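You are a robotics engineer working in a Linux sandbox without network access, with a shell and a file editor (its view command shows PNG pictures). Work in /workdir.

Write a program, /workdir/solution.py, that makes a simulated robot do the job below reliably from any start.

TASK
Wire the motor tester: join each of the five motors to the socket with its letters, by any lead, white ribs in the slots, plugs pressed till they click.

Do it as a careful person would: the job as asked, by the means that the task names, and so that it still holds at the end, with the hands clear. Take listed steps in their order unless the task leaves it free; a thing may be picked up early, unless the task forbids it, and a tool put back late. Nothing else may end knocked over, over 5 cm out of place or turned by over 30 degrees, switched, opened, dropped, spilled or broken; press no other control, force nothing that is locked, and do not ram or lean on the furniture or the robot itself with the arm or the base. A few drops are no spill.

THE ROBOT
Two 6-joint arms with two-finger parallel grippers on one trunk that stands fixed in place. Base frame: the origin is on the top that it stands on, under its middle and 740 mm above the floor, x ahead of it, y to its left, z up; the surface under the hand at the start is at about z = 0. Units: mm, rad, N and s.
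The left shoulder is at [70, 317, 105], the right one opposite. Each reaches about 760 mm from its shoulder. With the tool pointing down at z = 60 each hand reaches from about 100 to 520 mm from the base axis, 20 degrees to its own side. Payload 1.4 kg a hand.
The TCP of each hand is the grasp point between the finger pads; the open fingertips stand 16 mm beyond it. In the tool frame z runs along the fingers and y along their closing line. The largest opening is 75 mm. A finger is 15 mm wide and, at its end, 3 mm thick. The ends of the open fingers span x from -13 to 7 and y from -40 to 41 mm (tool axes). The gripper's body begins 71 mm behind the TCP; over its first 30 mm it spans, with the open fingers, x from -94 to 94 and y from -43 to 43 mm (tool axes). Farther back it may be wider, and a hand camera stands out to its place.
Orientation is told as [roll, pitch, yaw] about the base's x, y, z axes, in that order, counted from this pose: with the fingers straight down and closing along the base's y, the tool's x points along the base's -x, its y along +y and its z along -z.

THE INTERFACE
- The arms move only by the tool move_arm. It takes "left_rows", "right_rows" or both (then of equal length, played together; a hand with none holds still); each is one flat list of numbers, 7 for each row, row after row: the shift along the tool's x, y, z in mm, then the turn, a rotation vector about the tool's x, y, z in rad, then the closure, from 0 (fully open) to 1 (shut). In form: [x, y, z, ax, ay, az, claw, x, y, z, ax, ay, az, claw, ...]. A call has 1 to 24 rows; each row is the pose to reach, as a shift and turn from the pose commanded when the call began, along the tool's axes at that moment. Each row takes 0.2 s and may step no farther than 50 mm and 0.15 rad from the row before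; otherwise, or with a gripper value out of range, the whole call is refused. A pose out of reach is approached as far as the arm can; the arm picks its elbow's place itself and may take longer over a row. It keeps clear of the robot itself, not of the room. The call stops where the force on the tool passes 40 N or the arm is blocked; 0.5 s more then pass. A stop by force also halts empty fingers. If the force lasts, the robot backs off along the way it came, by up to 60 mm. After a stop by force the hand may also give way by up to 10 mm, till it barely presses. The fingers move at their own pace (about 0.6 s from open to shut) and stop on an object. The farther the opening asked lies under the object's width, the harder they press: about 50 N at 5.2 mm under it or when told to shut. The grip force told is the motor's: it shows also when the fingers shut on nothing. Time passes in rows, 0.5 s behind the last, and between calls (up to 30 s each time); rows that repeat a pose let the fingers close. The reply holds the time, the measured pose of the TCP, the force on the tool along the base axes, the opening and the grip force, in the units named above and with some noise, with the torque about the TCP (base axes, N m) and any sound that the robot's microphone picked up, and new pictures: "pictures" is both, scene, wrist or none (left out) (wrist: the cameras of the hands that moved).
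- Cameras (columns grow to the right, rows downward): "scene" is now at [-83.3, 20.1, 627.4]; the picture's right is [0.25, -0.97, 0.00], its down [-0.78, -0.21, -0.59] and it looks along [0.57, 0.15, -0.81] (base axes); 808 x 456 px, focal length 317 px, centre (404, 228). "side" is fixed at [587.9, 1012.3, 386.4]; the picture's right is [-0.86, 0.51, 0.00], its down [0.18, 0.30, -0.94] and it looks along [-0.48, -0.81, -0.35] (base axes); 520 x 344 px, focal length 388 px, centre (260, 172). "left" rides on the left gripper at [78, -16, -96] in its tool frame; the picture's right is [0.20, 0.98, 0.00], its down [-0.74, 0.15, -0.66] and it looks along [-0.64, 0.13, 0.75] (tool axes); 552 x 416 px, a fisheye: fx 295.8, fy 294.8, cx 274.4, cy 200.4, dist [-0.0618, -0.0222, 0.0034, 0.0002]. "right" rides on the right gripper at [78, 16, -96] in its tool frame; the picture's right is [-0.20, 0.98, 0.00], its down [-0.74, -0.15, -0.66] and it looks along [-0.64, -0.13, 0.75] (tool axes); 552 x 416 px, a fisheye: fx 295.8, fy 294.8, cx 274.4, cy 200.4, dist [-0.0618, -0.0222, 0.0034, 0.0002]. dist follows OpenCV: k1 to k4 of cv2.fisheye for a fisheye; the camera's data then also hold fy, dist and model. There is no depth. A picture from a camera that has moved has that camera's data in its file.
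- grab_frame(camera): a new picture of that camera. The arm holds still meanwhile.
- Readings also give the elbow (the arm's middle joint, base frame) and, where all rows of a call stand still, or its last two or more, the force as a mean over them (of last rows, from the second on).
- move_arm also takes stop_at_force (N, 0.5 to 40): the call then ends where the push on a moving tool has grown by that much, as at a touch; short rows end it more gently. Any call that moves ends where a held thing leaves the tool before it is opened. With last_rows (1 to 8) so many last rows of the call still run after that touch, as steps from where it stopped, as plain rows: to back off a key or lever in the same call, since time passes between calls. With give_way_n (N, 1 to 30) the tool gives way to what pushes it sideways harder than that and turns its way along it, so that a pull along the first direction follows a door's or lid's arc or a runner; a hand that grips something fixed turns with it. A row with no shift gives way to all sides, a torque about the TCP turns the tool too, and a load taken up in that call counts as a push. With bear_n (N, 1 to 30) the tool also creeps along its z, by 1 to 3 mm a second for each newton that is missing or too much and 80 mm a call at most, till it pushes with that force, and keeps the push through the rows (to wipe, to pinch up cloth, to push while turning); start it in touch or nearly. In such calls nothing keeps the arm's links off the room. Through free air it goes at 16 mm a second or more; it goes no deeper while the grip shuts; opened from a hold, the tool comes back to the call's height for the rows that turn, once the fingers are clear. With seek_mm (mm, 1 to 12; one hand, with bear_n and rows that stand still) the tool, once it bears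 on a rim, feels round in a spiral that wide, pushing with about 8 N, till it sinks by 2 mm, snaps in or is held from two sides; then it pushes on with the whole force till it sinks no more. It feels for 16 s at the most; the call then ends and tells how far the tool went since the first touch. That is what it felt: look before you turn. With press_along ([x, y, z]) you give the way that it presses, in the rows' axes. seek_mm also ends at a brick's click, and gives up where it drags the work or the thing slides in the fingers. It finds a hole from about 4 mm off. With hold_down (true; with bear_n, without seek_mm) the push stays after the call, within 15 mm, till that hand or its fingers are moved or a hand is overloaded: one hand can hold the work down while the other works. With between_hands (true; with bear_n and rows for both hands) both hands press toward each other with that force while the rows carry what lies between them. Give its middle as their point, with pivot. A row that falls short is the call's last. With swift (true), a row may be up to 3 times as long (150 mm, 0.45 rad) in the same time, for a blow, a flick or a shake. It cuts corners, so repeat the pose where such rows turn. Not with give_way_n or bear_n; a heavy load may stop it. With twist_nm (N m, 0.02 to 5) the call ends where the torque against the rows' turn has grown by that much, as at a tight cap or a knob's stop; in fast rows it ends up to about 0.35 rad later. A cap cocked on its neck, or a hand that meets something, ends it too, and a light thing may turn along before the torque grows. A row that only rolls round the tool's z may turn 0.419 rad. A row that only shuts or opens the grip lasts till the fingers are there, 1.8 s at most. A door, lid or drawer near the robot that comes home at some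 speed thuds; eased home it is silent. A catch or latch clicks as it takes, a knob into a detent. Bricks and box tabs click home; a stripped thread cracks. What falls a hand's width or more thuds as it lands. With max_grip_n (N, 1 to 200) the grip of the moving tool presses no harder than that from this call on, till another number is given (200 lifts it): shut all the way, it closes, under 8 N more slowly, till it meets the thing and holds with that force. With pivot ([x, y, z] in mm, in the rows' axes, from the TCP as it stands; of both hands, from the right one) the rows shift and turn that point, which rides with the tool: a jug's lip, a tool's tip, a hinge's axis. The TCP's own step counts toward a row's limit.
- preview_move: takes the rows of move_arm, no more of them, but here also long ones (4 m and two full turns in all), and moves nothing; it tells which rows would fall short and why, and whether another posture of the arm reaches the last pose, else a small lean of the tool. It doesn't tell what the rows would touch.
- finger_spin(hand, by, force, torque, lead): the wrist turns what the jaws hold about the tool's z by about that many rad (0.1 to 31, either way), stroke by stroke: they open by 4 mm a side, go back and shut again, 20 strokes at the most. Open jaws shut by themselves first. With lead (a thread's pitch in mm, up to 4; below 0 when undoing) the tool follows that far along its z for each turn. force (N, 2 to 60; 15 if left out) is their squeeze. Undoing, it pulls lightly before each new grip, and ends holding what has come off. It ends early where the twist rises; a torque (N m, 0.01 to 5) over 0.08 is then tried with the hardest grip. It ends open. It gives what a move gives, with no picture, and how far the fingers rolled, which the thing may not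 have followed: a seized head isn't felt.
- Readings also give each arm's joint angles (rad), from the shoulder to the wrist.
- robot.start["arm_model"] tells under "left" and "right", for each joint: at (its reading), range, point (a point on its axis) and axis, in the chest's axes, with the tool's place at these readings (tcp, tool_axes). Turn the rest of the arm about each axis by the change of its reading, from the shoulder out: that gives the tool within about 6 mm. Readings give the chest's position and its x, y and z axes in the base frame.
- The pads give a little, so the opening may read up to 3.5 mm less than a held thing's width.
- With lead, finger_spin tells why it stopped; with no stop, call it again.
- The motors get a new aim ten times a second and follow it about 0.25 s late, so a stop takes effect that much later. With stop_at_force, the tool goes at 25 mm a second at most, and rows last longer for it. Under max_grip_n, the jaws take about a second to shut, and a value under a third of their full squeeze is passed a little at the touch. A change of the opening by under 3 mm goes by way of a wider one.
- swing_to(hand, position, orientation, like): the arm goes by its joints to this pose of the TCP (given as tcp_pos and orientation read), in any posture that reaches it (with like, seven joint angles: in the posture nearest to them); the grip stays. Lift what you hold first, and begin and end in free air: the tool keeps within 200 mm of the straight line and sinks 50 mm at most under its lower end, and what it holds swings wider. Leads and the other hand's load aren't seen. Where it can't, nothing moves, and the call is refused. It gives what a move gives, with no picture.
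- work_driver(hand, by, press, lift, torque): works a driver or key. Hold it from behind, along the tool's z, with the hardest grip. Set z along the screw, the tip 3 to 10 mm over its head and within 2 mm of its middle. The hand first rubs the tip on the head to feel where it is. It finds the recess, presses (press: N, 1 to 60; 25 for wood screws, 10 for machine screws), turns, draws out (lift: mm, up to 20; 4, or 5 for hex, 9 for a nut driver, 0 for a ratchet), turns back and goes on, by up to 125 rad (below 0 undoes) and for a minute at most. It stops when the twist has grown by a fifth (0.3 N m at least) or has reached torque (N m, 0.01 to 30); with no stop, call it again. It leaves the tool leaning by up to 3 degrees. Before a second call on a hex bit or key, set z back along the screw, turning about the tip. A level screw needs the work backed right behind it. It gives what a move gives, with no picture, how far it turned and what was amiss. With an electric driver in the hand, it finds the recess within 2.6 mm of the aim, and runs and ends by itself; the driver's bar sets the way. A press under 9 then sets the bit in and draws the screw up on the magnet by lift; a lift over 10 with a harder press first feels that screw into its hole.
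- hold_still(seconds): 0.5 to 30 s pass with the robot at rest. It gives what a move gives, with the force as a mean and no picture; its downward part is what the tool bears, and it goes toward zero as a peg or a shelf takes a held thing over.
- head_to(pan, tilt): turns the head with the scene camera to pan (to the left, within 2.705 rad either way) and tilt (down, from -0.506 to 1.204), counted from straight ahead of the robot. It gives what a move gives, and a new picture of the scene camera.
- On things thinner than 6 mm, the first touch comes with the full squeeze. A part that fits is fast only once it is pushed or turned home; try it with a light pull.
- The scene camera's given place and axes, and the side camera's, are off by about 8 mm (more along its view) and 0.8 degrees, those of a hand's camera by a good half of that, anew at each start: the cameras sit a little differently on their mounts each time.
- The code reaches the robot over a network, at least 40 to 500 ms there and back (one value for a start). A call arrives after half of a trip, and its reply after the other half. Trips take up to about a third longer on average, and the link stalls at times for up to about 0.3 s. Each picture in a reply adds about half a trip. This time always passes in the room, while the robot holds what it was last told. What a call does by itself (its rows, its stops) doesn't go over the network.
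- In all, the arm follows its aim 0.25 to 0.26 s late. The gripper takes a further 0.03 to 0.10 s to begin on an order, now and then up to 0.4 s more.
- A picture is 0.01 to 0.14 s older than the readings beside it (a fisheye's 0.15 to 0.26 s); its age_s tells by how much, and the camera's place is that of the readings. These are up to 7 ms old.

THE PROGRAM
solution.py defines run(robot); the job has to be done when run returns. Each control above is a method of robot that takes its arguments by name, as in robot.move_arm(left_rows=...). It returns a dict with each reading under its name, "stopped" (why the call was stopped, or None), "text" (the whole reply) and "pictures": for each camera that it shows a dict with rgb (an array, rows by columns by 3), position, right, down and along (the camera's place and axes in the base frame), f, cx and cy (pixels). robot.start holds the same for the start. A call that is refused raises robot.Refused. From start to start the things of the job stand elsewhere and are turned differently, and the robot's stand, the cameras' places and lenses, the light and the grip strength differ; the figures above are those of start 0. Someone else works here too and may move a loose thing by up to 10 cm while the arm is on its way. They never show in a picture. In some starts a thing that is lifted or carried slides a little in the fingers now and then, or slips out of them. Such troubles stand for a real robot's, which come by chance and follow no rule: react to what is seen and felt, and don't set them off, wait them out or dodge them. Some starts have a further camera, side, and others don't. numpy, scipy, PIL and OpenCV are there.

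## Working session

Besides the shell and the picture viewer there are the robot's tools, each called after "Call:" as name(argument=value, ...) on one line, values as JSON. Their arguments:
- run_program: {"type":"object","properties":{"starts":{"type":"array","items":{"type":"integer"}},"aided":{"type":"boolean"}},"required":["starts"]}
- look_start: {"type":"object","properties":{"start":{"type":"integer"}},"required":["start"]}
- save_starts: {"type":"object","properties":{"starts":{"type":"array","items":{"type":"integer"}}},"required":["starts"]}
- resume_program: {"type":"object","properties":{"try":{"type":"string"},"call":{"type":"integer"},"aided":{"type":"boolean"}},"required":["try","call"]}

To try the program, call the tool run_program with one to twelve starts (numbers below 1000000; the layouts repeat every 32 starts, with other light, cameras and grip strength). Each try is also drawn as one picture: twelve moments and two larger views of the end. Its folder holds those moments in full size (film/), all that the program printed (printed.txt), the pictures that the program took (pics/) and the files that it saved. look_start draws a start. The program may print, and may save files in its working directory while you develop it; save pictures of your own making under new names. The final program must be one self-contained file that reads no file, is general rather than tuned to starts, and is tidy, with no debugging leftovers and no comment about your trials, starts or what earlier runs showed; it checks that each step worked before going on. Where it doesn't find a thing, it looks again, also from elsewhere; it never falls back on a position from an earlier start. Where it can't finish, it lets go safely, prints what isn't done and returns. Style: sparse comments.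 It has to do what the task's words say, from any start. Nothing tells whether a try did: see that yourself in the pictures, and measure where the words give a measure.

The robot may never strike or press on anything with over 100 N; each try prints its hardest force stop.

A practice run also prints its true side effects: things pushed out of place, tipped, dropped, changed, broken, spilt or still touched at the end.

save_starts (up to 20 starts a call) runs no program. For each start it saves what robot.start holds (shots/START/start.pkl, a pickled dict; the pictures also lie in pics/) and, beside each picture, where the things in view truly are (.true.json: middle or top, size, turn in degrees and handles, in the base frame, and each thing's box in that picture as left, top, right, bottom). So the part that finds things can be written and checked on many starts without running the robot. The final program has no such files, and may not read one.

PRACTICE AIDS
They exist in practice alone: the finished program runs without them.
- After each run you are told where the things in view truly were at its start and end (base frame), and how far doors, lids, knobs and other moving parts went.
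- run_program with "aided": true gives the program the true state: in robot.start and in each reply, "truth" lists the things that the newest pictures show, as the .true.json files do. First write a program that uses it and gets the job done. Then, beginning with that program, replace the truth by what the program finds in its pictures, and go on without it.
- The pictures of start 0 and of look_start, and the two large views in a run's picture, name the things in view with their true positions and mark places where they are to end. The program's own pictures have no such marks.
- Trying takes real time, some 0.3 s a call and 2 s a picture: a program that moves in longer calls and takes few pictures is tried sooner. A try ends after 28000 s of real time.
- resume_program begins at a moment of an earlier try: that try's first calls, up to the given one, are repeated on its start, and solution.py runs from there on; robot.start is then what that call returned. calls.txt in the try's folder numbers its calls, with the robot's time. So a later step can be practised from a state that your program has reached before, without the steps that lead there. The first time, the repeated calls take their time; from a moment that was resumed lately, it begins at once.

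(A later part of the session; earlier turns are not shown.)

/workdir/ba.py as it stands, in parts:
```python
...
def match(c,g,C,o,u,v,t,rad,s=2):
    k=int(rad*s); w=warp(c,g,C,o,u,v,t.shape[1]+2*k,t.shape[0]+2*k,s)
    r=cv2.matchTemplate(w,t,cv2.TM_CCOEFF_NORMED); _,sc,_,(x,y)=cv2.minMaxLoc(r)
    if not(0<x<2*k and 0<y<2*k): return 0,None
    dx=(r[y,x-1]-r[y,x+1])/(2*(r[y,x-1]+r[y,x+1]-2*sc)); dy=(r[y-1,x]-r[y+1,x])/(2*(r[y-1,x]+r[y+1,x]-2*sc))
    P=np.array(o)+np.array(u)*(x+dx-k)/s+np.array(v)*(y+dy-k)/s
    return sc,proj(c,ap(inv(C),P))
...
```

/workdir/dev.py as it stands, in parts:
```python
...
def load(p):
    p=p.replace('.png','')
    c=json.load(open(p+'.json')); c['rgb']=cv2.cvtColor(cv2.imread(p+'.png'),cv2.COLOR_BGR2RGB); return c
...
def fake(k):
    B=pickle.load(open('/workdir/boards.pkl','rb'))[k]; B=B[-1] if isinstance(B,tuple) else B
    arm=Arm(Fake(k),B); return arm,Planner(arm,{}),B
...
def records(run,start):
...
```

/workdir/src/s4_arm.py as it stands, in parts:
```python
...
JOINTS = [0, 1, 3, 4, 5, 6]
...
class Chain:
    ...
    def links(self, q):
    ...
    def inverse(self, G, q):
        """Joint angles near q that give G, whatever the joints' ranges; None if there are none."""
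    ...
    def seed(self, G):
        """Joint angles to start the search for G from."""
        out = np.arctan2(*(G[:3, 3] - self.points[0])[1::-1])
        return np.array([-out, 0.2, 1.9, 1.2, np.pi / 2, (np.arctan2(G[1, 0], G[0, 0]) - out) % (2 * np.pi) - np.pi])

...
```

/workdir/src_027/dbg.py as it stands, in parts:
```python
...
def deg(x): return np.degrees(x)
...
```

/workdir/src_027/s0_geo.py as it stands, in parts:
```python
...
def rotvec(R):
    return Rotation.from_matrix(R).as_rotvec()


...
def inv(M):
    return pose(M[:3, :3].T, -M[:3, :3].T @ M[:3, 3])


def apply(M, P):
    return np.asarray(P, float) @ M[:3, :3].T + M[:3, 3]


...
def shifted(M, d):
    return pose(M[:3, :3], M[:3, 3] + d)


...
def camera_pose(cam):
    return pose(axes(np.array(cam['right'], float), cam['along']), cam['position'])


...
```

```bash
cd /workdir; cat > t33.py <<'E'
import re,glob,numpy as np
np.set_printoptions(suppress=True,precision=0,linewidth=200)
rows=[]
for f in sorted(glob.glob('runs/02[5-8]_start*/log.txt')):
    prev=''
    for l in open(f):
        m=re.match(r'\s+go q \[([^]]*)\] way \[([^]]*)\] lag \[([^]]*)\] err \[([^]]*)\] ?(F?)',l)
        if m:
            q,w,lag,e=[np.array(m.group(i).split(),float) for i in range(1,5)]
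            rows.append((f.split('/')[1],q,w,lag,e,m.group(5)))
print(len(rows))
for r in rows:
    if not r[5] and (abs(r[3][3])>28): print(r[0],r[1],'way',r[2],'lag',r[3],'err',r[4])
Q=np.array([r[1] for r in rows]);L=np.array([r[3] for r in rows]);F=np.array([bool(r[5]) for r in rows])
print('max q4 by q3 bin')
for lo in range(200,2800,200):
    k=(Q[:,2]>=lo)&(Q[:,2]<lo+200)&~F
    if k.any(): print(lo,k.sum(),Q[k,3].max(),np.percentile(L[k,3],[5,50,95]))
E
python3 t33.py | cut -c1-190 | head -80
```

```text
4226
025_start1 [-753.  879.  893. 1453. 1443.  716.] way [   6.  169. -127.   99.   18.    9.] lag [  5.  17. -13.  32.   2.   6.] err [4. 4. 0.]
025_start1 [-764.  868.  907. 1454. 1421.  756.] way [   1.   -9. -123.  132.   -0.    1.] lag [  2. -21.  -3.  31.  -2.   6.] err [2. 2. 5.]
025_start22 [ 265.  928.  799. 1477. 1900.  393.] way [  -8.  282. -311.  252.  -24.  -11.] lag [ -4.  28. -18.  55.  -6.  -1.] err [12. -4.  0.]
025_start22 [ 1154.   214.  2114.   600.  1860. -1929.] way [-2. 10.  7. 13. -6.  1.] lag [ -5.  16.  13.  28. -12.   2.] err [ 2. -6.  6.]
025_start26 [ 446. -761. 2582. -116. 3095. -337.] way [  182.  -306.   451. -1717.   454. -1217.] lag [   3.   -6.   42. -161.    8. -118.] err [28. -9. -2.]
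025_start26 [ 1032.    -6.  2330.   432.  1594. -1996.] way [-15.  32.  18. -57. -38. -19.] lag [-15.  30.  22. -50. -30. -20.] err [-0.  4.  9.]
025_start26 [ 1032.    -6.  2330.   432.  1594. -1996.] way [ -7.  26.  13. -42. -24. -12.] lag [-15.  30.  22. -50. -30. -20.] err [-0.  4.  9.]
025_start26 [ 1032.    -6.  2330.   432.  1594. -1996.] way [ -7.  26.  13. -42. -24. -12.] lag [-15.  30.  22. -50. -30. -20.] err [-0.  4.  9.]
025_start3 [ 974.  -85. 2303.  671. 1353. -804.] way [  19.  -46.  110. -142.   30.   19.] lag [  4.  11.  19. -32.   2.   2.] err [-0.  1.  7.]
025_start3 [ 974.  -85. 2304.  671. 1351. -805.] way [  1.  19.  15. -30.  -2.  -6.] lag [  3.  28.  18. -32.  -6.  -8.] err [-1.  1.  7.]
025_start3 [ 975.  -86. 2305.  670. 1353. -804.] way [  2.  18.  14. -30.   0.  -5.] lag [  4.  29.  17. -31.  -2.  -9.] err [-0.  1.  7.]
025_start3 [ 962.  -61. 2280.  693. 1334. -817.] way [  2.  -5.  64. -83.  -6.   6.] lag [  7.   4.  25. -31.  -8.  10.] err [1. 0. 7.]
025_start3 [ 963.  -62. 2283.  690. 1336. -813.] way [  3.  19.  13. -23.  -1.   4.] lag [  7.  29.  23. -28.  -8.   7.] err [1. 0. 7.]
025_start3 [ 963.  -62. 2283.  690. 1336. -813.] way [  2.  21.  10. -20.  -3.   0.] lag [  7.  29.  23. -28.  -9.   3.] err [1. 0. 7.]
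025_start5 [-1342.  -469.  2351.  1261.  1546. -1300.] way [-150.  188.  336. -248. -132. -129.] lag [-13.  13.  27. -29.  -3. -11.] err [ 0. -1.  1.]
025_start5 [-1342.   192.  2170.  1107.  1566.    11.] way [ 30.  56.   5. -28.  36.  12.] lag [  2.  29.  15. -30.  12.  10.] err [ 0. -1.  3.]
025_start5 [-1343.   197.  2166.  1111.  1567.    12.] way [-0. 12.  0. -7.  2.  4.] lag [ -5.  24.  12. -34.  11.   9.] err [-0. -0.  3.]
025_start5 [-1344.   197.  2167.  1111.  1565.    12.] way [  1.   6.   4. -11.   2.   3.] lag [  0.  24.  19. -33.  13.   9.] err [ 0. -0.  3.]
025_start5 [-1088.  -292.  2441.   684.  1698.   497.] way [  -6.    6.  656. -663.   -2.   -6.] lag [ -3.  12.  23. -29.   1.  -0.] err [-1.  1.  1.]
025_start5 [-1034.  -349.  2429.   765.  1713.   551.] way [0. 0. 0. 0. 0. 0.] lag [ -1.   5.  22. -32.   6.   1.] err [ 0. -1.  3.]
025_start5 [-997.  308. 1850.  912. 1682. -112.] way [   8.  -33.  100. -114.   41.   98.] lag [  1.  24.  40. -56.  22.  13.] err [ 0.  0. 14.]
025_start5 [-997.  302. 1859.  903. 1687. -106.] way [ -1.  27.  24. -40.   1.   6.] lag [ -3.  46.  31. -47.  16.   6.] err [-0.  0. 13.]
025_start5 [-997.  304. 1858.  905. 1685. -108.] way [ -1.  32.  15. -31.  -4.  -1.] lag [ -2.  45.  32. -49.  -7.  -2.] err [-0. -0. 13.]
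025_start5 [-1105.    86.  2127.   603.  1465.   115.] way [ 10.  28.  35. -60. -14.  14.] lag [  8.  21.  32. -34.  -8.  14.] err [-2.  3.  7.]
025_start5 [-1104.    85.  2128.   601.  1466.   116.] way [  6.   8.  21. -24.  -5.   5.] lag [  7.  22.  31. -32.  -9.  13.] err [-1.  3.  7.]
025_start5 [-1105.    87.  2127.   602.  1464.   115.] way [  5.   9.  20. -22.  -6.   4.] lag [  8.  20.  33. -32.  -6.  14.] err [-1.  3.  7.]
025_start5 [-796.  668. 1446. 1417. 2083.  679.] way [244.  68.  68. -83. 372. -37.] lag [  8.  18.  17. -29.  19.  15.] err [-1. -1.  4.]
025_start5 [-909.  367. 1772. 1040. 1882.  524.] way [-117. -277.  323. -378. -196. -154.] lag [ -8.   5.  13. -30.   3.  -1.] err [ 2. -1.  6.]
025_start5 [-894.  296. 1865.  922. 1885.  376.] way [   4.  -57.  105. -127.   18. -152.] lag [ -3.  11.  26. -37.  33.  -6.] err [ 7. -1.  6.]
025_start5 [-914.  266. 1903.  864. 1831.  273.] way [ -33.   -0.   65.  -75.  -25. -112.] lag [-20.  36.  52. -45.  27. -15.] err [12.  0. 13.]
025_start5 [-916.  259. 1912.  855. 1832.  266.] way [-13.  30.  26. -17.  29.  -9.] lag [-18.  54.  44. -36.  57.  -8.] err [11.  1. 13.]
025_start5 [-916.  258. 1913.  854. 1835.  267.] way [-11.  37.  18.  -8.  29.  -2.] lag [-19.  55.  43. -34.  53.  -9.] err [10.  1. 13.]
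025_start5 [-1072.   165.  2019.   778.  1568.   220.] way [-14.  49.  -4.  -8.  -0. 104.] lag [ -2.  34.   2. -34.   8.  14.] err [ 1.  0. 10.]
025_start5 [-1068.   169.  2015.   782.  1570.   222.] way [  2.  24.  14. -24.   9.   9.] lag [  4.  30.  26. -39.  13.  13.] err [ 2. -0. 10.]
025_start5 [-1073.   170.  2015.   781.  1568.   222.] way [ -2.  20.  19. -29.   7.   7.] lag [ -1.  30.  26. -38.  15.  13.] err [ 1.  1. 10.]
025_start5 [-971.  117. 2091.  867. 1727.  749.] way [  -0.  -26.   81. -105.   17.   -0.] lag [  1.   8.  23. -43.  22.   5.] err [ 1. -3.  9.]
025_start5 [-973.  116. 2094.  864. 1729.  752.] way [ -1.  20.  16. -36.  15.   1.] lag [ -1.  36.  20. -40.  21.   8.] err [ 1. -3.  8.]
025_start5 [-971.  116. 2095.  864. 1729.  750.] way [  1.  21.  13. -33.  13.  -2.] lag [  2.  36.  19. -39.  21.  -3.] err [ 1. -3.  8.]
025_start5 [-742.  -69. 2270. 1068. 1756. -670.] way [-235.  428.  294. -352. -270. -265.] lag [-14.  33.  44.  82.  16. -10.] err [27. 18.  1.]
025_start5 [-895. -320. 2243. 1175. 1512. -852.] way [   1.  -28. -123.  151.    0.    1.] lag [ -0. -14.  -8.  32.   9.   4.] err [7. 5. 0.]
025_start5 [-844. -218. 2349. 1031. 1614. -791.] way [0. 0. 0. 0. 0. 0.] lag [-18.  34.  59.  49.  66. -15.] err [25.  9.  7.]
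025_start5 [ -994.   104.  2302.   893.  1951. -1240.] way [  6.  20.  -1. -73. -15.   5.] lag [  4.  16.   1. -70. -50. -11.] err [-7. -6.  4.]
025_start9 [-775.  931.  816. 1490. 1407.  754.] way [   8.  240. -249.  201.   25.   12.] lag [ 8. 13. -9. 32.  8. 11.] err [ 3.  5. -1.]
025_start9 [ 779.  952.  736. 1475. 1615. -816.] way [  -8.  324. -406.  333.  -25.  -10.] lag [ -1.  22. -24.  53.  -5.   1.] err [ 6. -5. -2.]
025_start9 [  886.    57.  2272.   460.  1643. -1956.] way [  23.    9.   67. -117.   36.    3.] lag [  2.  14.  16. -28.   2.   4.] err [-0.  2.  3.]
025_start9 [ 1039.   375.  1733.  1104.  1184. -1892.] way [ -6.  19.  22. -43.  -7.   0.] lag [ -4.  27.  19. -30.  -2.  -2.] err [-0.  1.  8.]
025_start9 [ 609.  470. 1717. 1037. 1216.  166.] way [ -7.  48.  -7. -14. -38. -21.] lag [  0.  26.  -3. -29. -10.  -6.] err [1. 0. 6.]
025_start9 [ 614.  473. 1714. 1040. 1216.  163.] way [  5.  10.  13. -19.   1.  -3.] lag [  1.  22.  26. -32.   5.  -3.] err [ 0. -1.  6.]
025_start9 [ 611.  473. 1714. 1040. 1216.  164.] way [ -0.   6.  16. -21.   1.  -1.] lag [  1.  22.  26. -32.   6.  -2.] err [ 1. -0.  6.]
028_start34 [ 962.  815.  802. 1369. 1674. -632.] way [  0. -20. -90.  82.   3.   1.] lag [  3. -15. -12. 105.   3.   6.] err [ 14. -17.  -4.]
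028_start34 [ 1283.   736.  1146.  1440.  1793. -1835.] way [ -9. 142. -74.  61. -22. -18.] lag [-1. 14. -9. 66. -4. -3.] err [  3. -10.  -2.]
028_start34 [ 1245.   682.  1223.  1440.  1738. -1861.] way [ -0. -27. -96. 123.   0.  -0.] lag [ -0. -16. -10.  56.   0.   0.] err [ 2. -6. -3.]
028_start34 [ 737.  587.  930. 1378. 1576.  709.] way [  -1.   21. -218.  176.   -2.   -0.] lag [  0.  12.  -9. 108.  -7.   0.] err [ 18. -16.  -4.]
028_start34 [-788. -421. 2644.  612. 1320. 1936.] way [ -16.  -21.   76. -106.  -19.   43.] lag [ -0.   2.  21. -37.  -4.  79.] err [-2. -2.  3.]
028_start34 [-783. -424. 2649.  607. 1324. 1940.] way [  4.   4.  13. -25.   2.  51.] lag [  0.  15.  16. -32.   8.  75.] err [-2. -3.  2.]
028_start34 [-791. -420. 2648.  608. 1315. 1935.] way [ -1.   7.   8. -21.  -2.  47.] lag [  3.  11.  17. -33.   1.  80.] err [-2. -3.  2.]
028_start34 [1034. 1026.  567. 1286. 1555. -119.] way [   0.  172. -167.   75.    0.    0.] lag [  5.  13. -23. 163.   2.  -4.] err [ 19. -29. -11.]
028_start34 [1035.  955.  666. 1323. 1546. -144.] way [   0.  160. -142.   63.    0.    0.] lag [  5.  36. -54.  98.   2.  -2.] err [ 7. -9. -0.]
028_start34 [1040. 1075.  408. 1203. 1560. -146.] way [  -0.   61. -258.  198.    0.   -0.] lag [  3.  33.   0. 313.   0.  -1.] err [ 40. -63.   5.]
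028_start34 [ 807.  250. 1297. 1436. 1585.  776.] way [  1.   9.  32. -18.   3.   1.] lag [ 1. 12. 11. 31.  4.  7.] err [ 6. -8. -7.]
028_start34 [ 750.  566.  946. 1387. 1590.  725.] way [   0.   40. -243.  203.   -0.    0.] lag [  4.  14.  -9. 101.  -2.   6.] err [ 16. -16.   0.]
028_start34 [  11.  156. 1919.  929.  901.  372.] way [  20. -100.  156. -265.   -9.  -18.] lag [ 15.  14.  15. -57.  30.  -8.] err [-7. -4. 16.]
028_start34 [  11.  164. 1921.  925.  896.  367.] way [  6.  26.  12. -55.  41.  -4.] lag [ 15.  34.  13. -53.  56.  -3.] err [-6. -4. 14.]
028_start34 [  13.  163. 1922.  925.  898.  374.] way [  6.  17.  10. -51.  46.   1.] lag [ 14.  35.  13. -53.  54.   4.] err [-6. -4. 14.]
028_start34 [ 243. -328. 2301.  535. 1568. 1373.] way [-5. 18.  4. 22. -9.  5.] lag [ -0.  30.  14.  35. -16.  11.] err [6. 0. 5.]
028_start34 [ 724.  560.  944. 1385. 1569.  696.] way [  -2.  -38. -130.   96.   -6.   -1.] lag [ -2. -17.  -2.  72.  -8.  -2.] err [ 14. -11.   1.]
028_start35 [ -644.    31.  2167.   914.  1550. -1029.] way [  29.    6.   84. -102.   35.   15.] lag [ 37.  68.  69. -66.  45.  19.] err [ 4.  3. 17.]
028_start35 [ -643.    30.  2168.   914.  1550. -1031.] way [ 21.  44.  35. -42.  30.  12.] lag [ 36.  68.  68. -66.  45.  21.] err [ 3.  3. 17.]
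028_start35 [ -643.    30.  2168.   914.  1550. -1031.] way [ 21.  45.  34. -42.  30.  14.] lag [ 36.  68.  68. -66.  45.  21.] err [ 3.  3. 17.]
028_start35 [ 644.  132. 1989.  724. 1197. -949.] way [   4.   18.  591. -611.    1.    4.] lag [  3.  19.  36. -51. -26.  -3.] err [1. 5. 8.]
028_start35 [ 1279.   100.  2270.   711.  1908. -1703.] way [ -3.  -2.  55. -89.  -6. -14.] lag [ -7.  -1.  19. -29.  -8. -15.] err [-0.  1.  3.]
028_start35 [ 654.  151. 1995.  695. 1210. -923.] way [   4.   30.  608. -640.    1.    4.] lag [  2.  16.  38. -55. -38.   6.] err [3. 5. 8.]
028_start37 [-1026.    36.  2210.   801.  1383. -1246.] way [ 22.   6.  53. -92.  41.  58.] lag [  5.  16.  20. -29.   7.   5.] err [-0.  0.  4.]
028_start37 [-1026.    35.  2210.   800.  1383. -1246.] way [  4.   6.  10. -17.   4.   3.] lag [  5.  16.  20. -29.   6.   5.] err [-0. -0.  3.]
028_start37 [-1026.    35.  2210.   800.  1383. -1246.] way [  3.   6.   9. -16.   4.   3.] lag [  5.  16.  20. -29.   6.   5.] err [-0. -0.  3.]
028_start38 [  430.   224.  1898.   795.  1155. -1044.] way [   3.   24.  612. -637.    1.    3.] lag [  3.  25.  42. -35. -49.   1.] err [ 7.  4. 10.]
028_start38 [ -677.   350.  1766.  1061.  1635. -1028.] way [169. 117. -12. -27. 318. 171.] lag [ 20.  40.   4. -46.   8.  27.] err [-5.  4. 13.]
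028_start38 [-659.  251. 1897. 1018. 1655. -793.] way [111. 140. -83.  57. 217. 152.] lag [ 24.  60.   8. -78.  12.  37.] err [-12.  -1.  20.]
028_start38 [-657.  254. 1893. 1024. 1657. -790.] way [ 19.  49.  19. -84.   4.  32.] lag [ 22.  57.  30. -98.  10.  35.] err [-12.  -2.  20.]
```

```bash
cd /workdir; cat > t34.py <<'E'
from dev import *
for run,start in (('028',34),('028',38),('028',0),('025',22)):
    R=records(run,start); arm,_,B=fake(start%32); ch=arm.chain; O=R[0]['O']; print(run,start,O,B[:3,3])
    mount=arm.calibration.first_mount
    last=None
    for d in R[::3]:
        read=camera_pose(d['cam'])@inv(mount); true=shifted(d['tool'],O)
        qr=ch.inverse(read,ch.seed(read)); qt=ch.inverse(true,ch.seed(true))
        if qr is None or qt is None: print('none');continue
        if last is not None and abs(qr-last).max()<.5: continue
        last=qr
        print(' ',(qr*1000).round(),((qt-qr)*1000).round(),(true-read)[:3,3].round(),deg(rotvec(true[:3,:3]@read[:3,:3].T)))
E
python3 t34.py | cut -c1-150 | awk 'NR<70'
```

```text
028 34 [297. 170.   0.] [296.1 160.1   0. ]
  [-605. -366. 2288. 1089. 1592. -117.] [ 91. 109. -49.  69. -13. 120.] [  7. -22.  -3.] [-4.9  5.5  1.6]
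  [ -25.  144. 1652. 1278. 1584.  -59.] [  -3.  125. -129.  136.  -10.   24.] [ 0. -2. -0.] [-0.8  7.6  1.5]
  [-622. -262. 2193. 1078. 1589. -649.] [ 87.  96. -50.  83. -16. 112.] [  6. -24.  -4.] [-5.1  5.4  1.4]
  [ 496. -373. 2179. 1264. 1708. 2050.] [-88. 118. -53.  65.  -6. -64.] [  4.  16. -10.] [3.2 7.3 1.3]
  [ -28.  131. 1708. 1134. 1584.  -52.] [   0.  123. -124.  135.  -14.   24.] [-1. -3. -4.] [-1.2  7.7  1.3]
  [ 602.  331. 1478. 1193. 1579.  575.] [ -55.  123. -144.  163.  -10.  -33.] [ 7. 18. -4.] [4.  7.  1.2]
  [1368.  205. 1757. 1039. 1583. -220.] [-106.   38.  -12.  116.  -14.  -84.] [26. 34. -5.] [7.8 2.5 1.2]
  [ 756.  509. 1140. 1347. 1566.  733.] [ -60.  138. -182.  189.   -9.  -38.] [11. 22. -6.] [5.2 6.4 1.2]
  [1084.  328. 1615. 1071. 1578. 1845.] [-91.  76. -67. 141.  -4. -68.] [ 21.  31. -13.] [7.4 4.4 1.3]
  [ 1243.   686.  1217.  1445.  1735. -1860.] [-85.  54. -48. 128.   6. -58.] [23. 34. -5.] [7.5 3.5 1.6]
  [ 753.  518. 1182. 1312. 1564.  737.] [ -59.  133. -173.  186.   -7.  -38.] [11. 22. -6.] [5.3 6.4 1.2]
  [1264.  335. 1577. 1073. 1574. 1247.] [-95.  59. -41. 134.  -6. -74.] [ 25.  32. -11.] [8.2 3.  1.1]
  [1020.   -8. 1896. 1001. 1520. -564.] [-99.  75. -43. 120. -23. -80.] [ 13.  30. -10.] [6.7 5.2 0.9]
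  [ 432.  204. 1593. 1216. 1579.  409.] [ -43.  121. -121.  141.  -10.  -20.] [ 2. 13. -4.] [2.7 7.6 1.3]
  [ -663.  -111.  2081.  1024.  1597. -1215.] [ 70.  88. -52. 101. -25.  91.] [  4. -26.  -9.] [-6.   5.2  1.1]
  [-697.  318. 1767. 1063. 1526.  513.] [  50.   94. -103.  139.  -27.   74.] [  9. -22.   1.] [-5.8  5.2  1.4]
  [ -23.  151. 1700. 1216. 1589.  -48.] [  -3.  123. -124.  138.  -17.   20.] [-1. -3. -1.] [-1.2  7.8  1.3]
  [ -543.  -279.  2221.  1051.  1597. -1624.] [ 70.  98. -47.  85. -24.  93.] [  1. -22. -11.] [-5.3  5.9  1.3]
  [ -601.  -126.  2188.   955.  1261. -1094.] [ 69.  86. -54.  74. -19.  97.] [  3. -24.  -5.] [-5.4  5.8  1.3]
  [-431.  130. 1854. 1112. 1400. 1103.] [  35.  109. -106.  124.  -14.   58.] [  4. -13.  -2.] [-3.8  6.9  1.3]
  [  20. -474. 2279. 1195. 1623. 1565.] [ -9. 137. -52.  53. -10.  16.] [ 0. -0. -9.] [-0.5  7.9  1.4]
  [ -25.  136. 1696. 1145. 1583.  -44.] [   0.  124. -125.  137.  -12.   23.] [-1. -3. -3.] [-1.   7.7  1.2]
  [-603. -133. 2106. 1031. 1588. -626.] [ 73.  97. -62.  97. -18.  95.] [  5. -24.  -5.] [-5.2  5.6  1.2]
  [ 248.  -11. 1786. 1257. 1727. 1802.] [ -35.  126. -102.  116.  -10.  -12.] [  1.   9. -10.] [1.3 8.  1.3]
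  [-345.  659. 1214. 1136. 1598.  832.] [  18.  167. -254.  230.  -13.   40.] [  3. -11.  -5.] [-3.5  7.4  1.2]
  [-415.  106. 1865. 1103. 1429. 1129.] [  38.  116. -108.  123.  -14.   59.] [  5. -14.  -3.] [-3.8  7.   1.2]
  [ -19.  126. 1722. 1185. 1588.  -46.] [   0.  125. -122.  132.  -14.   22.] [-0. -3. -2.] [-1.   7.6  1.2]
  [ -448.  -247.  2200.  1048.  1583. -1517.] [ 61. 108. -58.  86. -21.  83.] [  0. -19. -10.] [-4.5  6.5  1.2]
  [-768. -453. 2492.  824. 1364. 1943.] [122. 104. -27.  35.   8. 145.] [ 10. -23. -16.] [-6.2  5.3  1.1]
  [ -753.  -403.  2309.  1104.  1598. -1817.] [119.  90. -28.  74. -24. 140.] [  7. -29. -12.] [-6.4  4.7  1.2]
  [-687.   35. 2108. 1138. 1434. -918.] [ 79.  82. -67.  99. -42.  98.] [  8. -26.   4.] [-5.5  5.2  1.4]
  [ 596. -124. 2042. 1129. 1556.  578.] [-72. 115. -78. 101.  -6. -52.] [ 6. 16. -3.] [3.9 6.8 1.2]
none
  [1017.  632. 1150. 1211. 1579. 1259.] [ -76.  114. -152.  188.  -11.  -55.] [ 20.  28. -10.] [6.9 5.1 1.1]
none
  [ 136. -133. 1686. 1458. 1579.  100.] [-14. 117. -80.  97. -12.   6.] [ 1.  1. -3.] [0.3 7.7 1.2]
  [ 749.  479. 1266. 1227. 1587.  729.] [ -60.  127. -164.  182.  -10.  -41.] [10. 22. -6.] [5.3 6.5 1. ]
  [  398.   145.  1467.  1396.  1586. -1186.] [ -41.  113. -106.  133.  -17.  -20.] [-1. 12. -8.] [2.1 7.8 1.1]
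  [  -8.  281. 1780. 1140.  951.  383.] [  -4.  121. -141.  146.  -11.   21.] [ 8. -1.  4.] [-0.6  7.9  1.3]
  [ 746.  500. 1160. 1310. 1612.  723.] [ -62.  130. -172.  184.  -13.  -38.] [10. 23. -6.] [5.  6.6 1.3]
028 38 [297. 320.   0.] [299. 330.   0.]
  [-1047.    85.  1929.  1137.  1569.  -224.] [  0. -13.  12. -10.   6. -41.] [-3.  1.  0.] [ 0.7 -0.  -2.3]
  [-450.  415. 1328. 1468. 1590. -409.] [  4. -16.  13. -15.   9. -35.] [0. 2. 2.] [ 0.8 -0.7 -2.3]
  [ -822.   231.  1760.  1161.  1569. -1834.] [ -1. -15.  16.  -4.  -3. -41.] [-0. -1.  1.] [ 0.  -0.3 -2.3]
  [ -692.   374.  1677.  1132.  1563. -1023.] [  4. -16.  14.  -9.   1. -36.] [ 0. -0.  1.] [ 0.4 -0.5 -2.3]
  [-728.  573. 1274. 1428. 1430.  875.] [  2. -10.  11. -12.  16. -39.] [-3.  1. -1.] [ 1.1 -0.3 -2.4]
  [-506. -216. 2161. 1199. 1583. 1100.] [  2. -16.   5.  -4.  18. -37.] [-3.  2.  1.] [ 1.3 -0.2 -2.2]
  [-455.  358. 1388. 1366. 1553. -416.] [  4. -14.  10. -11.   8. -35.] [-0.  2.  2.] [ 0.8 -0.5 -2.2]
  [ 139.  240. 1643. 1268. 1548.  175.] [ 13. -15.   7. -10.  22. -26.] [0. 1. 2.] [ 1.1 -1.2 -2.3]
  [1083.  -75. 2085. 1143. 1538. -184.] [ 26.  -1.   0. -10.  34. -14.] [ 2. -2. -0.] [ 0.3 -2.  -2.3]
  [ 343.  333. 1446. 1411. 1529.  381.] [ 16. -10.   4. -11.  28. -24.] [1. 0. 1.] [ 1.1 -1.5 -2.4]
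  [ 598.  261. 1928.  959. 1572.  995.] [ 16. -11.   4.  -9.  36. -25.] [1. 1. 1.] [ 1.2 -1.9 -2.4]
  [  406.  -269.  2185.  1213.  1424. -1121.] [ 22. -18.   5.  -7.  19. -18.] [ 1. -1.  2.] [ 0.5 -1.6 -2.2]
  [ -62.  234. 1615. 1334. 1553.  -18.] [ 13. -16.   9. -14.  19. -29.] [1. 1. 2.] [ 1.1 -1.2 -2.4]
  [ -782.   385.  1566.  1202.  1576. -1266.] [  4. -14.  17. -10.   0. -39.] [ 1. -0.  1.] [ 0.3 -0.3 -2.4]
  [-875.  600. 1326. 1224. 1560.  592.] [  4. -11.  19. -17.  12. -37.] [-2.  0. -1.] [ 0.9  0.1 -2.3]
  [-434.  443. 1338. 1438. 1598. -399.] [  8. -15.  11. -15.   9. -35.] [1. 1. 2.] [ 0.8 -0.7 -2.5]
  [ -674.   351.  1767.  1059.  1638. -1029.] [  5. -16.  15. -10.   1. -35.] [ 1. -0.  1.] [ 0.3 -0.4 -2.3]
  [-982.  139. 1866. 1136. 1557. 1942.] [ -2.  -9.   9.  -1.  14. -42.] [-4. -2. -0.] [ 0.5  0.6 -2.3]
  [-459.  372. 1407. 1351. 1549. -416.] [  7. -14.  11. -13.   9. -33.] [1. 1. 2.] [ 0.9 -0.6 -2.3]
  [-982.   42. 1972. 1131. 1554. 1943.] [ -3. -12.  10.  -1.  16. -44.] [-5. -2. -0.] [ 0.7  0.6 -2.3]
  [ -817.   106.  1908.  1128.  1572. -1819.] [  0. -15.  13.  -2.  -1. -39.] [-0. -1.  1.] [ 0.1 -0.2 -2.2]
  [-446.  413. 1371. 1341. 1546. -409.] [  5. -13.  11. -12.   8. -34.] [0. 1. 2.] [ 0.9 -0.6 -2.2]
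  [ -758.   271.  1886.   896.  1349. -1089.] [  4. -15.  16.  -8.   2. -36.] [-0. -1.  1.] [ 0.8 -0.5 -2.2]
  [-928.  140. 1867. 1140. 1554. 1993.] [ -2. -10.  12.  -4.  16. -42.] [-4. -2. -1.] [ 0.6  0.6 -2.3]
  [-456.  375. 1418. 1370. 1574. -416.] [  4. -14.  12. -13.   7. -35.] [0. 2. 1.] [ 0.7 -0.6 -2.3]
  [-918.  140. 1863. 1141. 1550. 2004.] [ -2. -11.  13.  -5.  16. -41.] [-4. -1. -1.] [ 0.7  0.6 -2.2]
  [-731.  181. 1917.  966. 1570. -974.] [  3. -14.  13.  -7.   2. -35.] [-0.  0.  1.] [ 0.5 -0.2 -2.2]
```

```bash
cd /workdir; ls runs/028_start34 | head -20; sed -n '100,102p' runs/028_start34/calls.txt | cut -c1-600; cat runs/028_start34/pics/$(ls runs/028_start34/pics | grep 'left.json' | sed -n 20p) | head -c 700; echo; python3 - <<'E'
from dev import *
np.set_printoptions(precision=3)
for k in (0,1,2,3,4,5,6,7):
    s=pickle.load(open(f'shots/{k}/start.pkl','rb')); arm,_,B=fake(k)
    print(k,(1000*(arm.q-np.array(s['left_joint angles'])[JOINTS])).round(1),(arm.chain.zero-np.array(s['left_joint angles'])[JOINTS]).round(3), arm.chain.points[0])
E
```

```text
calls.txt
film
film.png
log.txt
pics
printed.txt
snap000.jpg
snap001.jpg
snap002.jpg
snap003.jpg
snap004.jpg
snap005.jpg
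snap006.jpg
snap007.jpg
snap008.jpg
snap009.jpg
snap010.jpg
snap011.jpg
snap012.jpg
snap013.jpg
100 266.9 s move_arm
101 269.3 s move_arm
102 271.4 s move_arm
{"position": [173.1, 469.9, 134.9], "right": [0.3149, 0.946, -0.0761], "down": [0.601, -0.1367, 0.7874], "along": [0.7346, -0.2936, -0.6116], "f": 295.8, "cx": 274.4, "cy": 200.4, "fy": 294.8, "dist": [-0.0618, -0.0222, 0.0034, 0.0002], "model": "fisheye", "age_s": 0.243}
0 [-0.1  0.1  0.6  1.1 -1.5  0.9] [ 0.     0.001  0.     0.001 -0.     0.001] [ 60.  300.   64.1]
1 [-0.   0.5  0.4 -1.3 -0.3 -1.1] [ 0.     0.001 -0.    -0.001 -0.    -0.   ] [ 60.1 299.9  64.2]
2 [ 0.1  0.8 -0.5  0.2 -0.7  0.1] [ 0.001 -0.     0.     0.     0.     0.   ] [ 60.1 300.   64.3]
3 [ 0.5 -1.4  2.  -0.1 -0.3  0.4] [ 0.     0.    -0.     0.001 -0.001  0.   ] [ 60.2 300.   64.1]
4 [ 0.1 -0.7  3.3 -1.9  0.8 -0.2] [-0.     0.001 -0.    -0.     0.001 -0.001] [ 59.9 300.2  64.4]
5 [-0.6  1.3 -0.9  0.3 -0.3  0.4] [-0.     0.001  0.001  0.    -0.001 -0.   ] [ 59.7 300.   64.1]
6 [-0.2 -0.9  1.6 -0.5  0.3 -0.4] [-0. -0.  0.  0.  0.  0.] [ 60.  300.1  64.2]
7 [-0.1  1.   0.  -0.6  0.7 -0. ] [-0.     0.001 -0.    -0.    -0.    -0.   ] [ 59.9 300.   64.1]
```

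```bash
cd /workdir; cat > t35.py <<'E'
from dev import *
import os
for d_ in sorted(glob.glob('runs/02[5678]_start*')):
    run,start=d_[5:8],int(d_.split('start')[1])
    try: R=records(run,start)
    except Exception as e: continue
    arm,_,B=fake(start%32); ch=arm.chain; O=R[0]['O']; mount=arm.calibration.first_mount
    A=[];b=[]
    rows=[]
    for d in R:
        read=camera_pose(d['cam'])@inv(d['mount']); true=shifted(d['tool'],O)
        rows.append(np.r_[read[:3,3],(true-read)[:3,3],deg(rotvec(true[:3,:3]@read[:3,:3].T)),read[2,2]])
    rows=np.array(rows); k=rows[:,9]<-.95; rows=rows[k]
    if len(rows)<4: continue
    az=np.arctan2(rows[:,1]-300,rows[:,0]-60)
    X=np.c_[np.ones(len(az)),np.cos(az),np.sin(az)]
    # offset = c + r*radial + t*tangential
    M=np.r_[np.c_[np.ones(len(az)),0*az,np.cos(az),-np.sin(az)],np.c_[0*az,np.ones(len(az)),np.sin(az),np.cos(az)]]
    c=np.linalg.lstsq(M,np.r_[rows[:,3],rows[:,4]],rcond=None)[0]
    print(run,start,len(rows),'q0',round(arm.q[0],2),'c',c[:2].round(),'rad,tan',c[2:].round(),'at az0',(c[:2]+c[2:]).round(),'z',rows[:,5].mean().round(),'scene err',(B[:2,3]-O[:2]).round(),'az',az.min().round(1),az.max().round(1))
E
python3 t35.py | cut -c1-150
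```

```text
025 0 66 q0 -1.03 c [-10.   2.] rad,tan [ 8. -2.] at az0 [-2.  0.] z 5.0 scene err [9. 2.] az -1.2 0.6
025 1 70 q0 0.01 c [25. -0.] rad,tan [-15.  -2.] at az0 [10. -2.] z -11.0 scene err [  7. -12.] az -1.0 0.7
025 14 76 q0 -1.08 c [13. -1.] rad,tan [-14.   2.] at az0 [-1.  1.] z -2.0 scene err [4. 5.] az -1.2 0.8
025 22 65 q0 -1.08 c [12. -2.] rad,tan [-13.   2.] at az0 [-2.  0.] z 3.0 scene err [ 1. 10.] az -1.2 0.5
025 26 72 q0 -1.02 c [ 5. -0.] rad,tan [-3.  0.] at az0 [ 1. -0.] z 4.0 scene err [ 4. 14.] az -1.1 0.7
025 3 112 q0 0.01 c [-3.  1.] rad,tan [-1.  1.] at az0 [-3.  1.] z 11.0 scene err [ 1. 17.] az -1.3 0.7
025 5 76 q0 0.01 c [ 2. -0.] rad,tan [-3.  3.] at az0 [-0.  3.] z 0.0 scene err [ 4. 15.] az 0.6 1.6
025 9 82 q0 -1.08 c [14. -1.] rad,tan [-14.   1.] at az0 [-1.  1.] z 2.0 scene err [-3.  8.] az -1.2 0.8
026 0 11 q0 -1.03 c [-16.  12.] rad,tan [ 10. -12.] at az0 [-7. -0.] z 6.0 scene err [9. 2.] az 0.3 0.6
026 1 11 q0 0.01 c [29. -8.] rad,tan [-14.   6.] at az0 [15. -2.] z -10.0 scene err [  7. -12.] az 0.4 1.1
026 10 6 q0 -1.02 c [3. 8.] rad,tan [-6. -1.] at az0 [-4.  7.] z -1.0 scene err [20. -2.] az -1.2 -0.7
026 14 6 q0 -1.08 c [14.  2.] rad,tan [-14.   2.] at az0 [0. 4.] z -3.0 scene err [4. 5.] az -1.3 -0.8
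026 17 10 q0 -1.08 c [ 19. -20.] rad,tan [ 1. 26.] at az0 [20.  6.] z -4.0 scene err [ -5. -10.] az 0.4 0.7
026 2 6 q0 -1.08 c [ 42. -20.] rad,tan [-26.  20.] at az0 [16. -1.] z 4.0 scene err [ -1. -10.] az 0.2 0.9
026 27 8 q0 -1.08 c [-3.  0.] rad,tan [ 2. -4.] at az0 [-2. -3.] z -3.0 scene err [15. 14.] az -1.2 -0.5
026 3 11 q0 0.01 c [5. 4.] rad,tan [-5. -9.] at az0 [ 0. -6.] z 10.0 scene err [ 1. 17.] az -1.4 -0.6
026 30 5 q0 0.01 c [1. 2.] rad,tan [-3. -6.] at az0 [-2. -4.] z 2.0 scene err [-4. -0.] az -1.0 -0.4
026 5 4 q0 0.01 c [10. -1.] rad,tan [-3. -0.] at az0 [ 7. -1.] z 0.0 scene err [ 4. 15.] az -1.4 -0.6
026 8 11 q0 -1.08 c [ 7. -4.] rad,tan [-9.  2.] at az0 [-3. -2.] z 1.0 scene err [3. 2.] az -0.9 -0.5
026 9 10 q0 -1.08 c [14.  4.] rad,tan [-17.  -2.] at az0 [-3.  2.] z 1.0 scene err [-3.  8.] az 0.4 1.0
027 0 9 q0 -1.03 c [-15.  -0.] rad,tan [15. -1.] at az0 [ 0. -1.] z 5.0 scene err [9. 2.] az 0.3 0.6
027 10 5 q0 -1.02 c [-45.  45.] rad,tan [50. 24.] at az0 [ 5. 70.] z -1.0 scene err [20. -2.] az -1.2 -1.0
027 14 9 q0 -1.08 c [20. -0.] rad,tan [-18.  -4.] at az0 [ 2. -4.] z -4.0 scene err [4. 5.] az -1.3 -0.8
027 17 9 q0 -1.08 c [28. -3.] rad,tan [-16.  19.] at az0 [12. 15.] z -6.0 scene err [ -5. -10.] az 0.4 0.7
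027 2 9 q0 -1.08 c [34. -6.] rad,tan [-29.   4.] at az0 [ 5. -2.] z 3.0 scene err [ -1. -10.] az 0.0 0.9
027 3 9 q0 0.01 c [4. 5.] rad,tan [-3. -9.] at az0 [ 1. -4.] z 10.0 scene err [ 1. 17.] az -1.4 -0.6
027 5 8 q0 0.01 c [ 4. -5.] rad,tan [-6.  6.] at az0 [-1.  1.] z -0.0 scene err [ 4. 15.] az -1.4 -0.5
027 8 9 q0 -1.08 c [ 6. -3.] rad,tan [-9.  2.] at az0 [-3. -1.] z 0.0 scene err [3. 2.] az -0.9 -0.5
028 0 147 q0 -1.03 c [-11.   3.] rad,tan [ 9. -2.] at az0 [-2.  0.] z 5.0 scene err [9. 2.] az -1.1 1.0
028 34 172 q0 -1.08 c [36. -0.] rad,tan [-34.   1.] at az0 [2. 1.] z -10.0 scene err [ -1. -10.] az -1.4 1.0
028 35 162 q0 0.01 c [2. 0.] rad,tan [1. 1.] at az0 [3. 1.] z 2.0 scene err [ 1. 17.] az -1.4 1.3
028 37 169 q0 0.01 c [-3. -2.] rad,tan [-4.  1.] at az0 [-7. -1.] z 5.0 scene err [ 4. 15.] az -1.1 1.4
028 38 181 q0 -1.36 c [ 2. -1.] rad,tan [1. 2.] at az0 [2. 1.] z -4.0 scene err [ 2. 10.] az -1.1 1.2
028 42 182 q0 -1.02 c [3. 4.] rad,tan [-9. -3.] at az0 [-6.  1.] z 3.0 scene err [20. -2.] az -1.3 1.1
028 46 131 q0 -1.08 c [17. -1.] rad,tan [-13.   1.] at az0 [ 3. -0.] z -11.0 scene err [4. 5.] az -1.4 1.7
028 54 138 q0 -1.08 c [12. -3.] rad,tan [-13.   3.] at az0 [-0.  0.] z 10.0 scene err [ 1. 10.] az -1.2 1.7
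```

```bash
cd /workdir; python3 - <<'E'
from dev import *
np.set_printoptions(precision=1)
for k in (0,1,2,3,14,17):
    arm,_,B=fake(k); ch=arm.chain
    M,A,P=ch.links(ch.zero)
    print(k,apply(inv(M),P[5]),apply(inv(M),P[4]),apply(inv(M),P[3]),(A[5]@M[:3,:3]*100))
E
grep -c . runs/028_start34/log.txt; grep -n "short" runs/028_start*/log.txt | cut -c1-120 | head -20
```

```text
0 [ -44.    0. -131.] [ -64.7   33.7 -166.3] [ -43.4    0.3 -240.3] [  -0.    0. -100.]
1 [ -44.     0.1 -131. ] [ -83.6   -0.4 -166.3] [ -44.    -0.5 -240.3] [  -0.   -0. -100.]
2 [ -44.    -0.1 -130.9] [ -62.6   34.8 -166.3] [ -43.4    0.3 -240.2] [  -0.   -0. -100.]
3 [ -44.    0. -131.] [ -83.5   -0.4 -166.3] [ -44.    -0.6 -240.3] [   0.   -0. -100.]
14 [ -43.9   -0.1 -131. ] [ -62.7   34.8 -166.3] [ -43.5    0.2 -240.3] [   0.    0. -100.]
17 [ -44.    0. -131.] [ -62.8   34.7 -166.3] [ -43.8    0.2 -240.3] [   0.   -0. -100.]
1014
runs/028_start34/log.txt:853:  short 55.648991341687335 stopped in row 15 (left hand): the held thing left the tool; the
runs/028_start46/log.txt:580:  short 39.25919750213938 stopped in row 12 (left hand): the held thing left the tool; the 
```

```bash
cd /workdir; cat t32.py | head -40; grep -h -E "^  (held|pressed|grasp)" runs/028_start42/log.txt | sed -E 's/<[^>]*>//g; s/ +/ /g' | sed -n 1,40p | cut -c1-110
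```

```text
from dev import *
import re
run=sys.argv[1]; rows=[]
for d in sorted(glob.glob(f'/workdir/runs/{run}_start*')):
    st=int(d.split('start')[1]); R=records(run,st); L=open(d+'/log.txt').read().split('\n'); kind=''; 
    for i,l in enumerate(L):
        w=l.split()
        if not w: continue
        if w[0]=='==': kind='move'; n=0
        if w[0]=='wall': kind='piv'
        if w[0]=='snap': sn=int(w[1])
        if w[0]=='held': held=l
        if w[0]=='miss': miss=[float(x) for x in re.search(r'\[([^\]]*)\]',l).group(1).split()]
        if w[0]=='pressed':
            r=R[sn]; roll=int(held.split(']')[1].split()[1]); P=r['seen']@r['P']
            T=min(r['truth'],key=lambda t:norm(t[0]-P[:3,3]),default=None)
            if T is None or norm(T[0]-P[:3,3])>20: continue
            s=min(SOCKETS,key=lambda s:norm(SOCKETS[s]-P[:3,3])); e=T[0]-P[:3,3]
            eye=(r['seen']@r['mount'])[:3,3]; d_=unit(P[:3,3]-eye); along=e@d_; 
            TT=[(np.array([float(x) for x in c.split()]),y) for c,y in re.findall(r'<\[([^\]]*)\] (y\S+ t\d+)>',l)]
            c,y=min(TT,key=lambda t:norm(t[0]-SOCKETS[s]),default=(np.zeros(3),''))
            rows.append((kind+str(roll%2),w[1],e,along,e-along*d_))
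            if w[1]=='False': print(st,sn,kind,roll,s,'n',n,'miss',np.array(miss[:2]),'true-est',e,'along %.1f'%along,'t',T[2],'stuck at',c-SOCKETS[s]-[0,0,16],y)
            n+=1
for k in sorted({r[0] for r in rows}):
    for ok in ('True','False'):
        S=[r for r in rows if r[0]==k and r[1]==ok]
        if S: print(k,ok,len(S),'err',np.mean([r[2] for r in S],0),np.std([r[2] for r in S],0),'along',np.round([np.mean([r[3] for r in S]),np.std([r[3] for r in S])],1),'perp',np.mean([r[4] for r in S],0),np.std([r[4] for r in S],0))
 grasp 0.0 65 0 True
 held [13.6 -0.1 18.6] 65 0 0.94 w 15.6 5.8 T[11. 1. 19.]
 held [-2.7 0.4 28.4] 0 0 0.94 w 15.6 7.0 T[-3. 1. 28.]
 held [-2.7 0.6 28.5] 0 0 0.93 w 14.8 49.5 T[-2. 1. 28.]
 held [-2.6 0.4 28.9] 0 0 0.93 w 14.8 49.7 T[-2. 1. 28.]
 pressed True [ 1.1 -0.4 -11.7] [1.2, 0.6, 17.0] 
 grasp 2.48 100 1 True
 grasp 2.31 100 1 True
 held [-1.1 0.7 19.3] 2 0 0.95 w 15.1 33.4 T[-1. 1. 19.]
 held [-1.4 0.5 19.8] 2 0 0.94 w 15.1 33.3 T[-0. -1. 18.]
 held [-1.5 0.6 19.8] 2 0 0.94 w 15.1 33.2 T[-1. 1. 19.]
 pressed False [-3.8 -1.4 -5.6] [-1.0, 0.3, 25.7] 
 held [-1.3 0.6 19.9] 2 0 0.93 w 15.1 33.3 T[-1. -1. 19.]
 held [-1.8 0.7 19.9] 1 0 0.96 w 15.1 33.0 T[-1. -1. 19.]
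 held [-1.8 0.8 20. ] 0 0 0.95 w 15.1 32.8 T[-1. 1. 19.]
 held [-1.3 0.6 20. ] 1 0 0.93 w 15.1 33.0 T[-0. 1. 18.]
 pressed True [ 1.8 1. -12.5] [-1.9, -0.5, 13.3] 
 held [-2.6 0.4 20.1] 1 0 0.95 w 15.3 32.9 T[-1. 0. 18.]
 held [-2.6 0.5 20.2] 1 0 0.95 w 15.3 33.4 T[-1. 0. 18.]
 held [-2.7 0.3 20.2] 1 0 0.94 w 15.3 33.2 T[-1. 1. 18.]
 pressed True [ 1.9 1.4 -13.3] [1.0, -0.9, 13.9] 
 grasp 2.45 100 1 True
 grasp 2.4 100 1 True
 held [-0.6 0.7 19.9] -1 0 0.94 w 15.1 33.9 T[-0. 0. 19.]
 held [-1.5 1. 19.9] 0 0 0.94 w 15.1 33.8 T[-1. 1. 19.]
 held [-1.2 0.8 20.4] 0 0 0.94 w 15.1 33.7 T[-0. 1. 18.]
 held [-1.5 0.7 20.4] 1 0 0.95 w 15.1 34.0 T[-1. 1. 19.]
 held [-1.8 0.9 20.3] 0 0 0.95 w 15.1 34.5 T[-1. 1. 19.]
 pressed True [ 2. 0.3 -12.8] [-1.4, 0.5, 12.2] 
 grasp 1.89 100 0 True
 held [15.8 0.2 10.8] 100 0 0.95 w 15.6 6.0 T[15. 2. 13.]
 held [-4.8 1.1 30.8] -3 0 0.95 w 15.6 6.9 T[-2. -1. 28.]
 held [-4.6 0.7 31.1] -3 0 0.86 w 15.1 49.6 T[-3. -0. 28.]
 held [-4.6 0.7 31.2] -4 0 0.86 w 15.1 49.2 T[-3. -1. 28.]
 held [-4.6 1.1 31.1] -4 0 0.88 w 15.1 49.6 T[-3. -1. 28.]
 held [-4.5 0.5 31.2] -3 0 0.88 w 15.1 49.4 T[-3. 0. 28.]
 pressed True [ 3.5 0.3 -14.2] [1.5, -0.1, 14.2] 
 held [-1. 0.4 20.1] -3 0 0.86 w 15.1 33.3 T[ 0. -2. 19.]
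 held [-0.6 0.2 20.5] -5 0 0.83 w 15.1 33.4 T[ 1. 1. 18.]
 held [-0.3 0.5 20.1] -6 0 0.86 w 15.1 33.6 T[ 1. -1. 18.]
```

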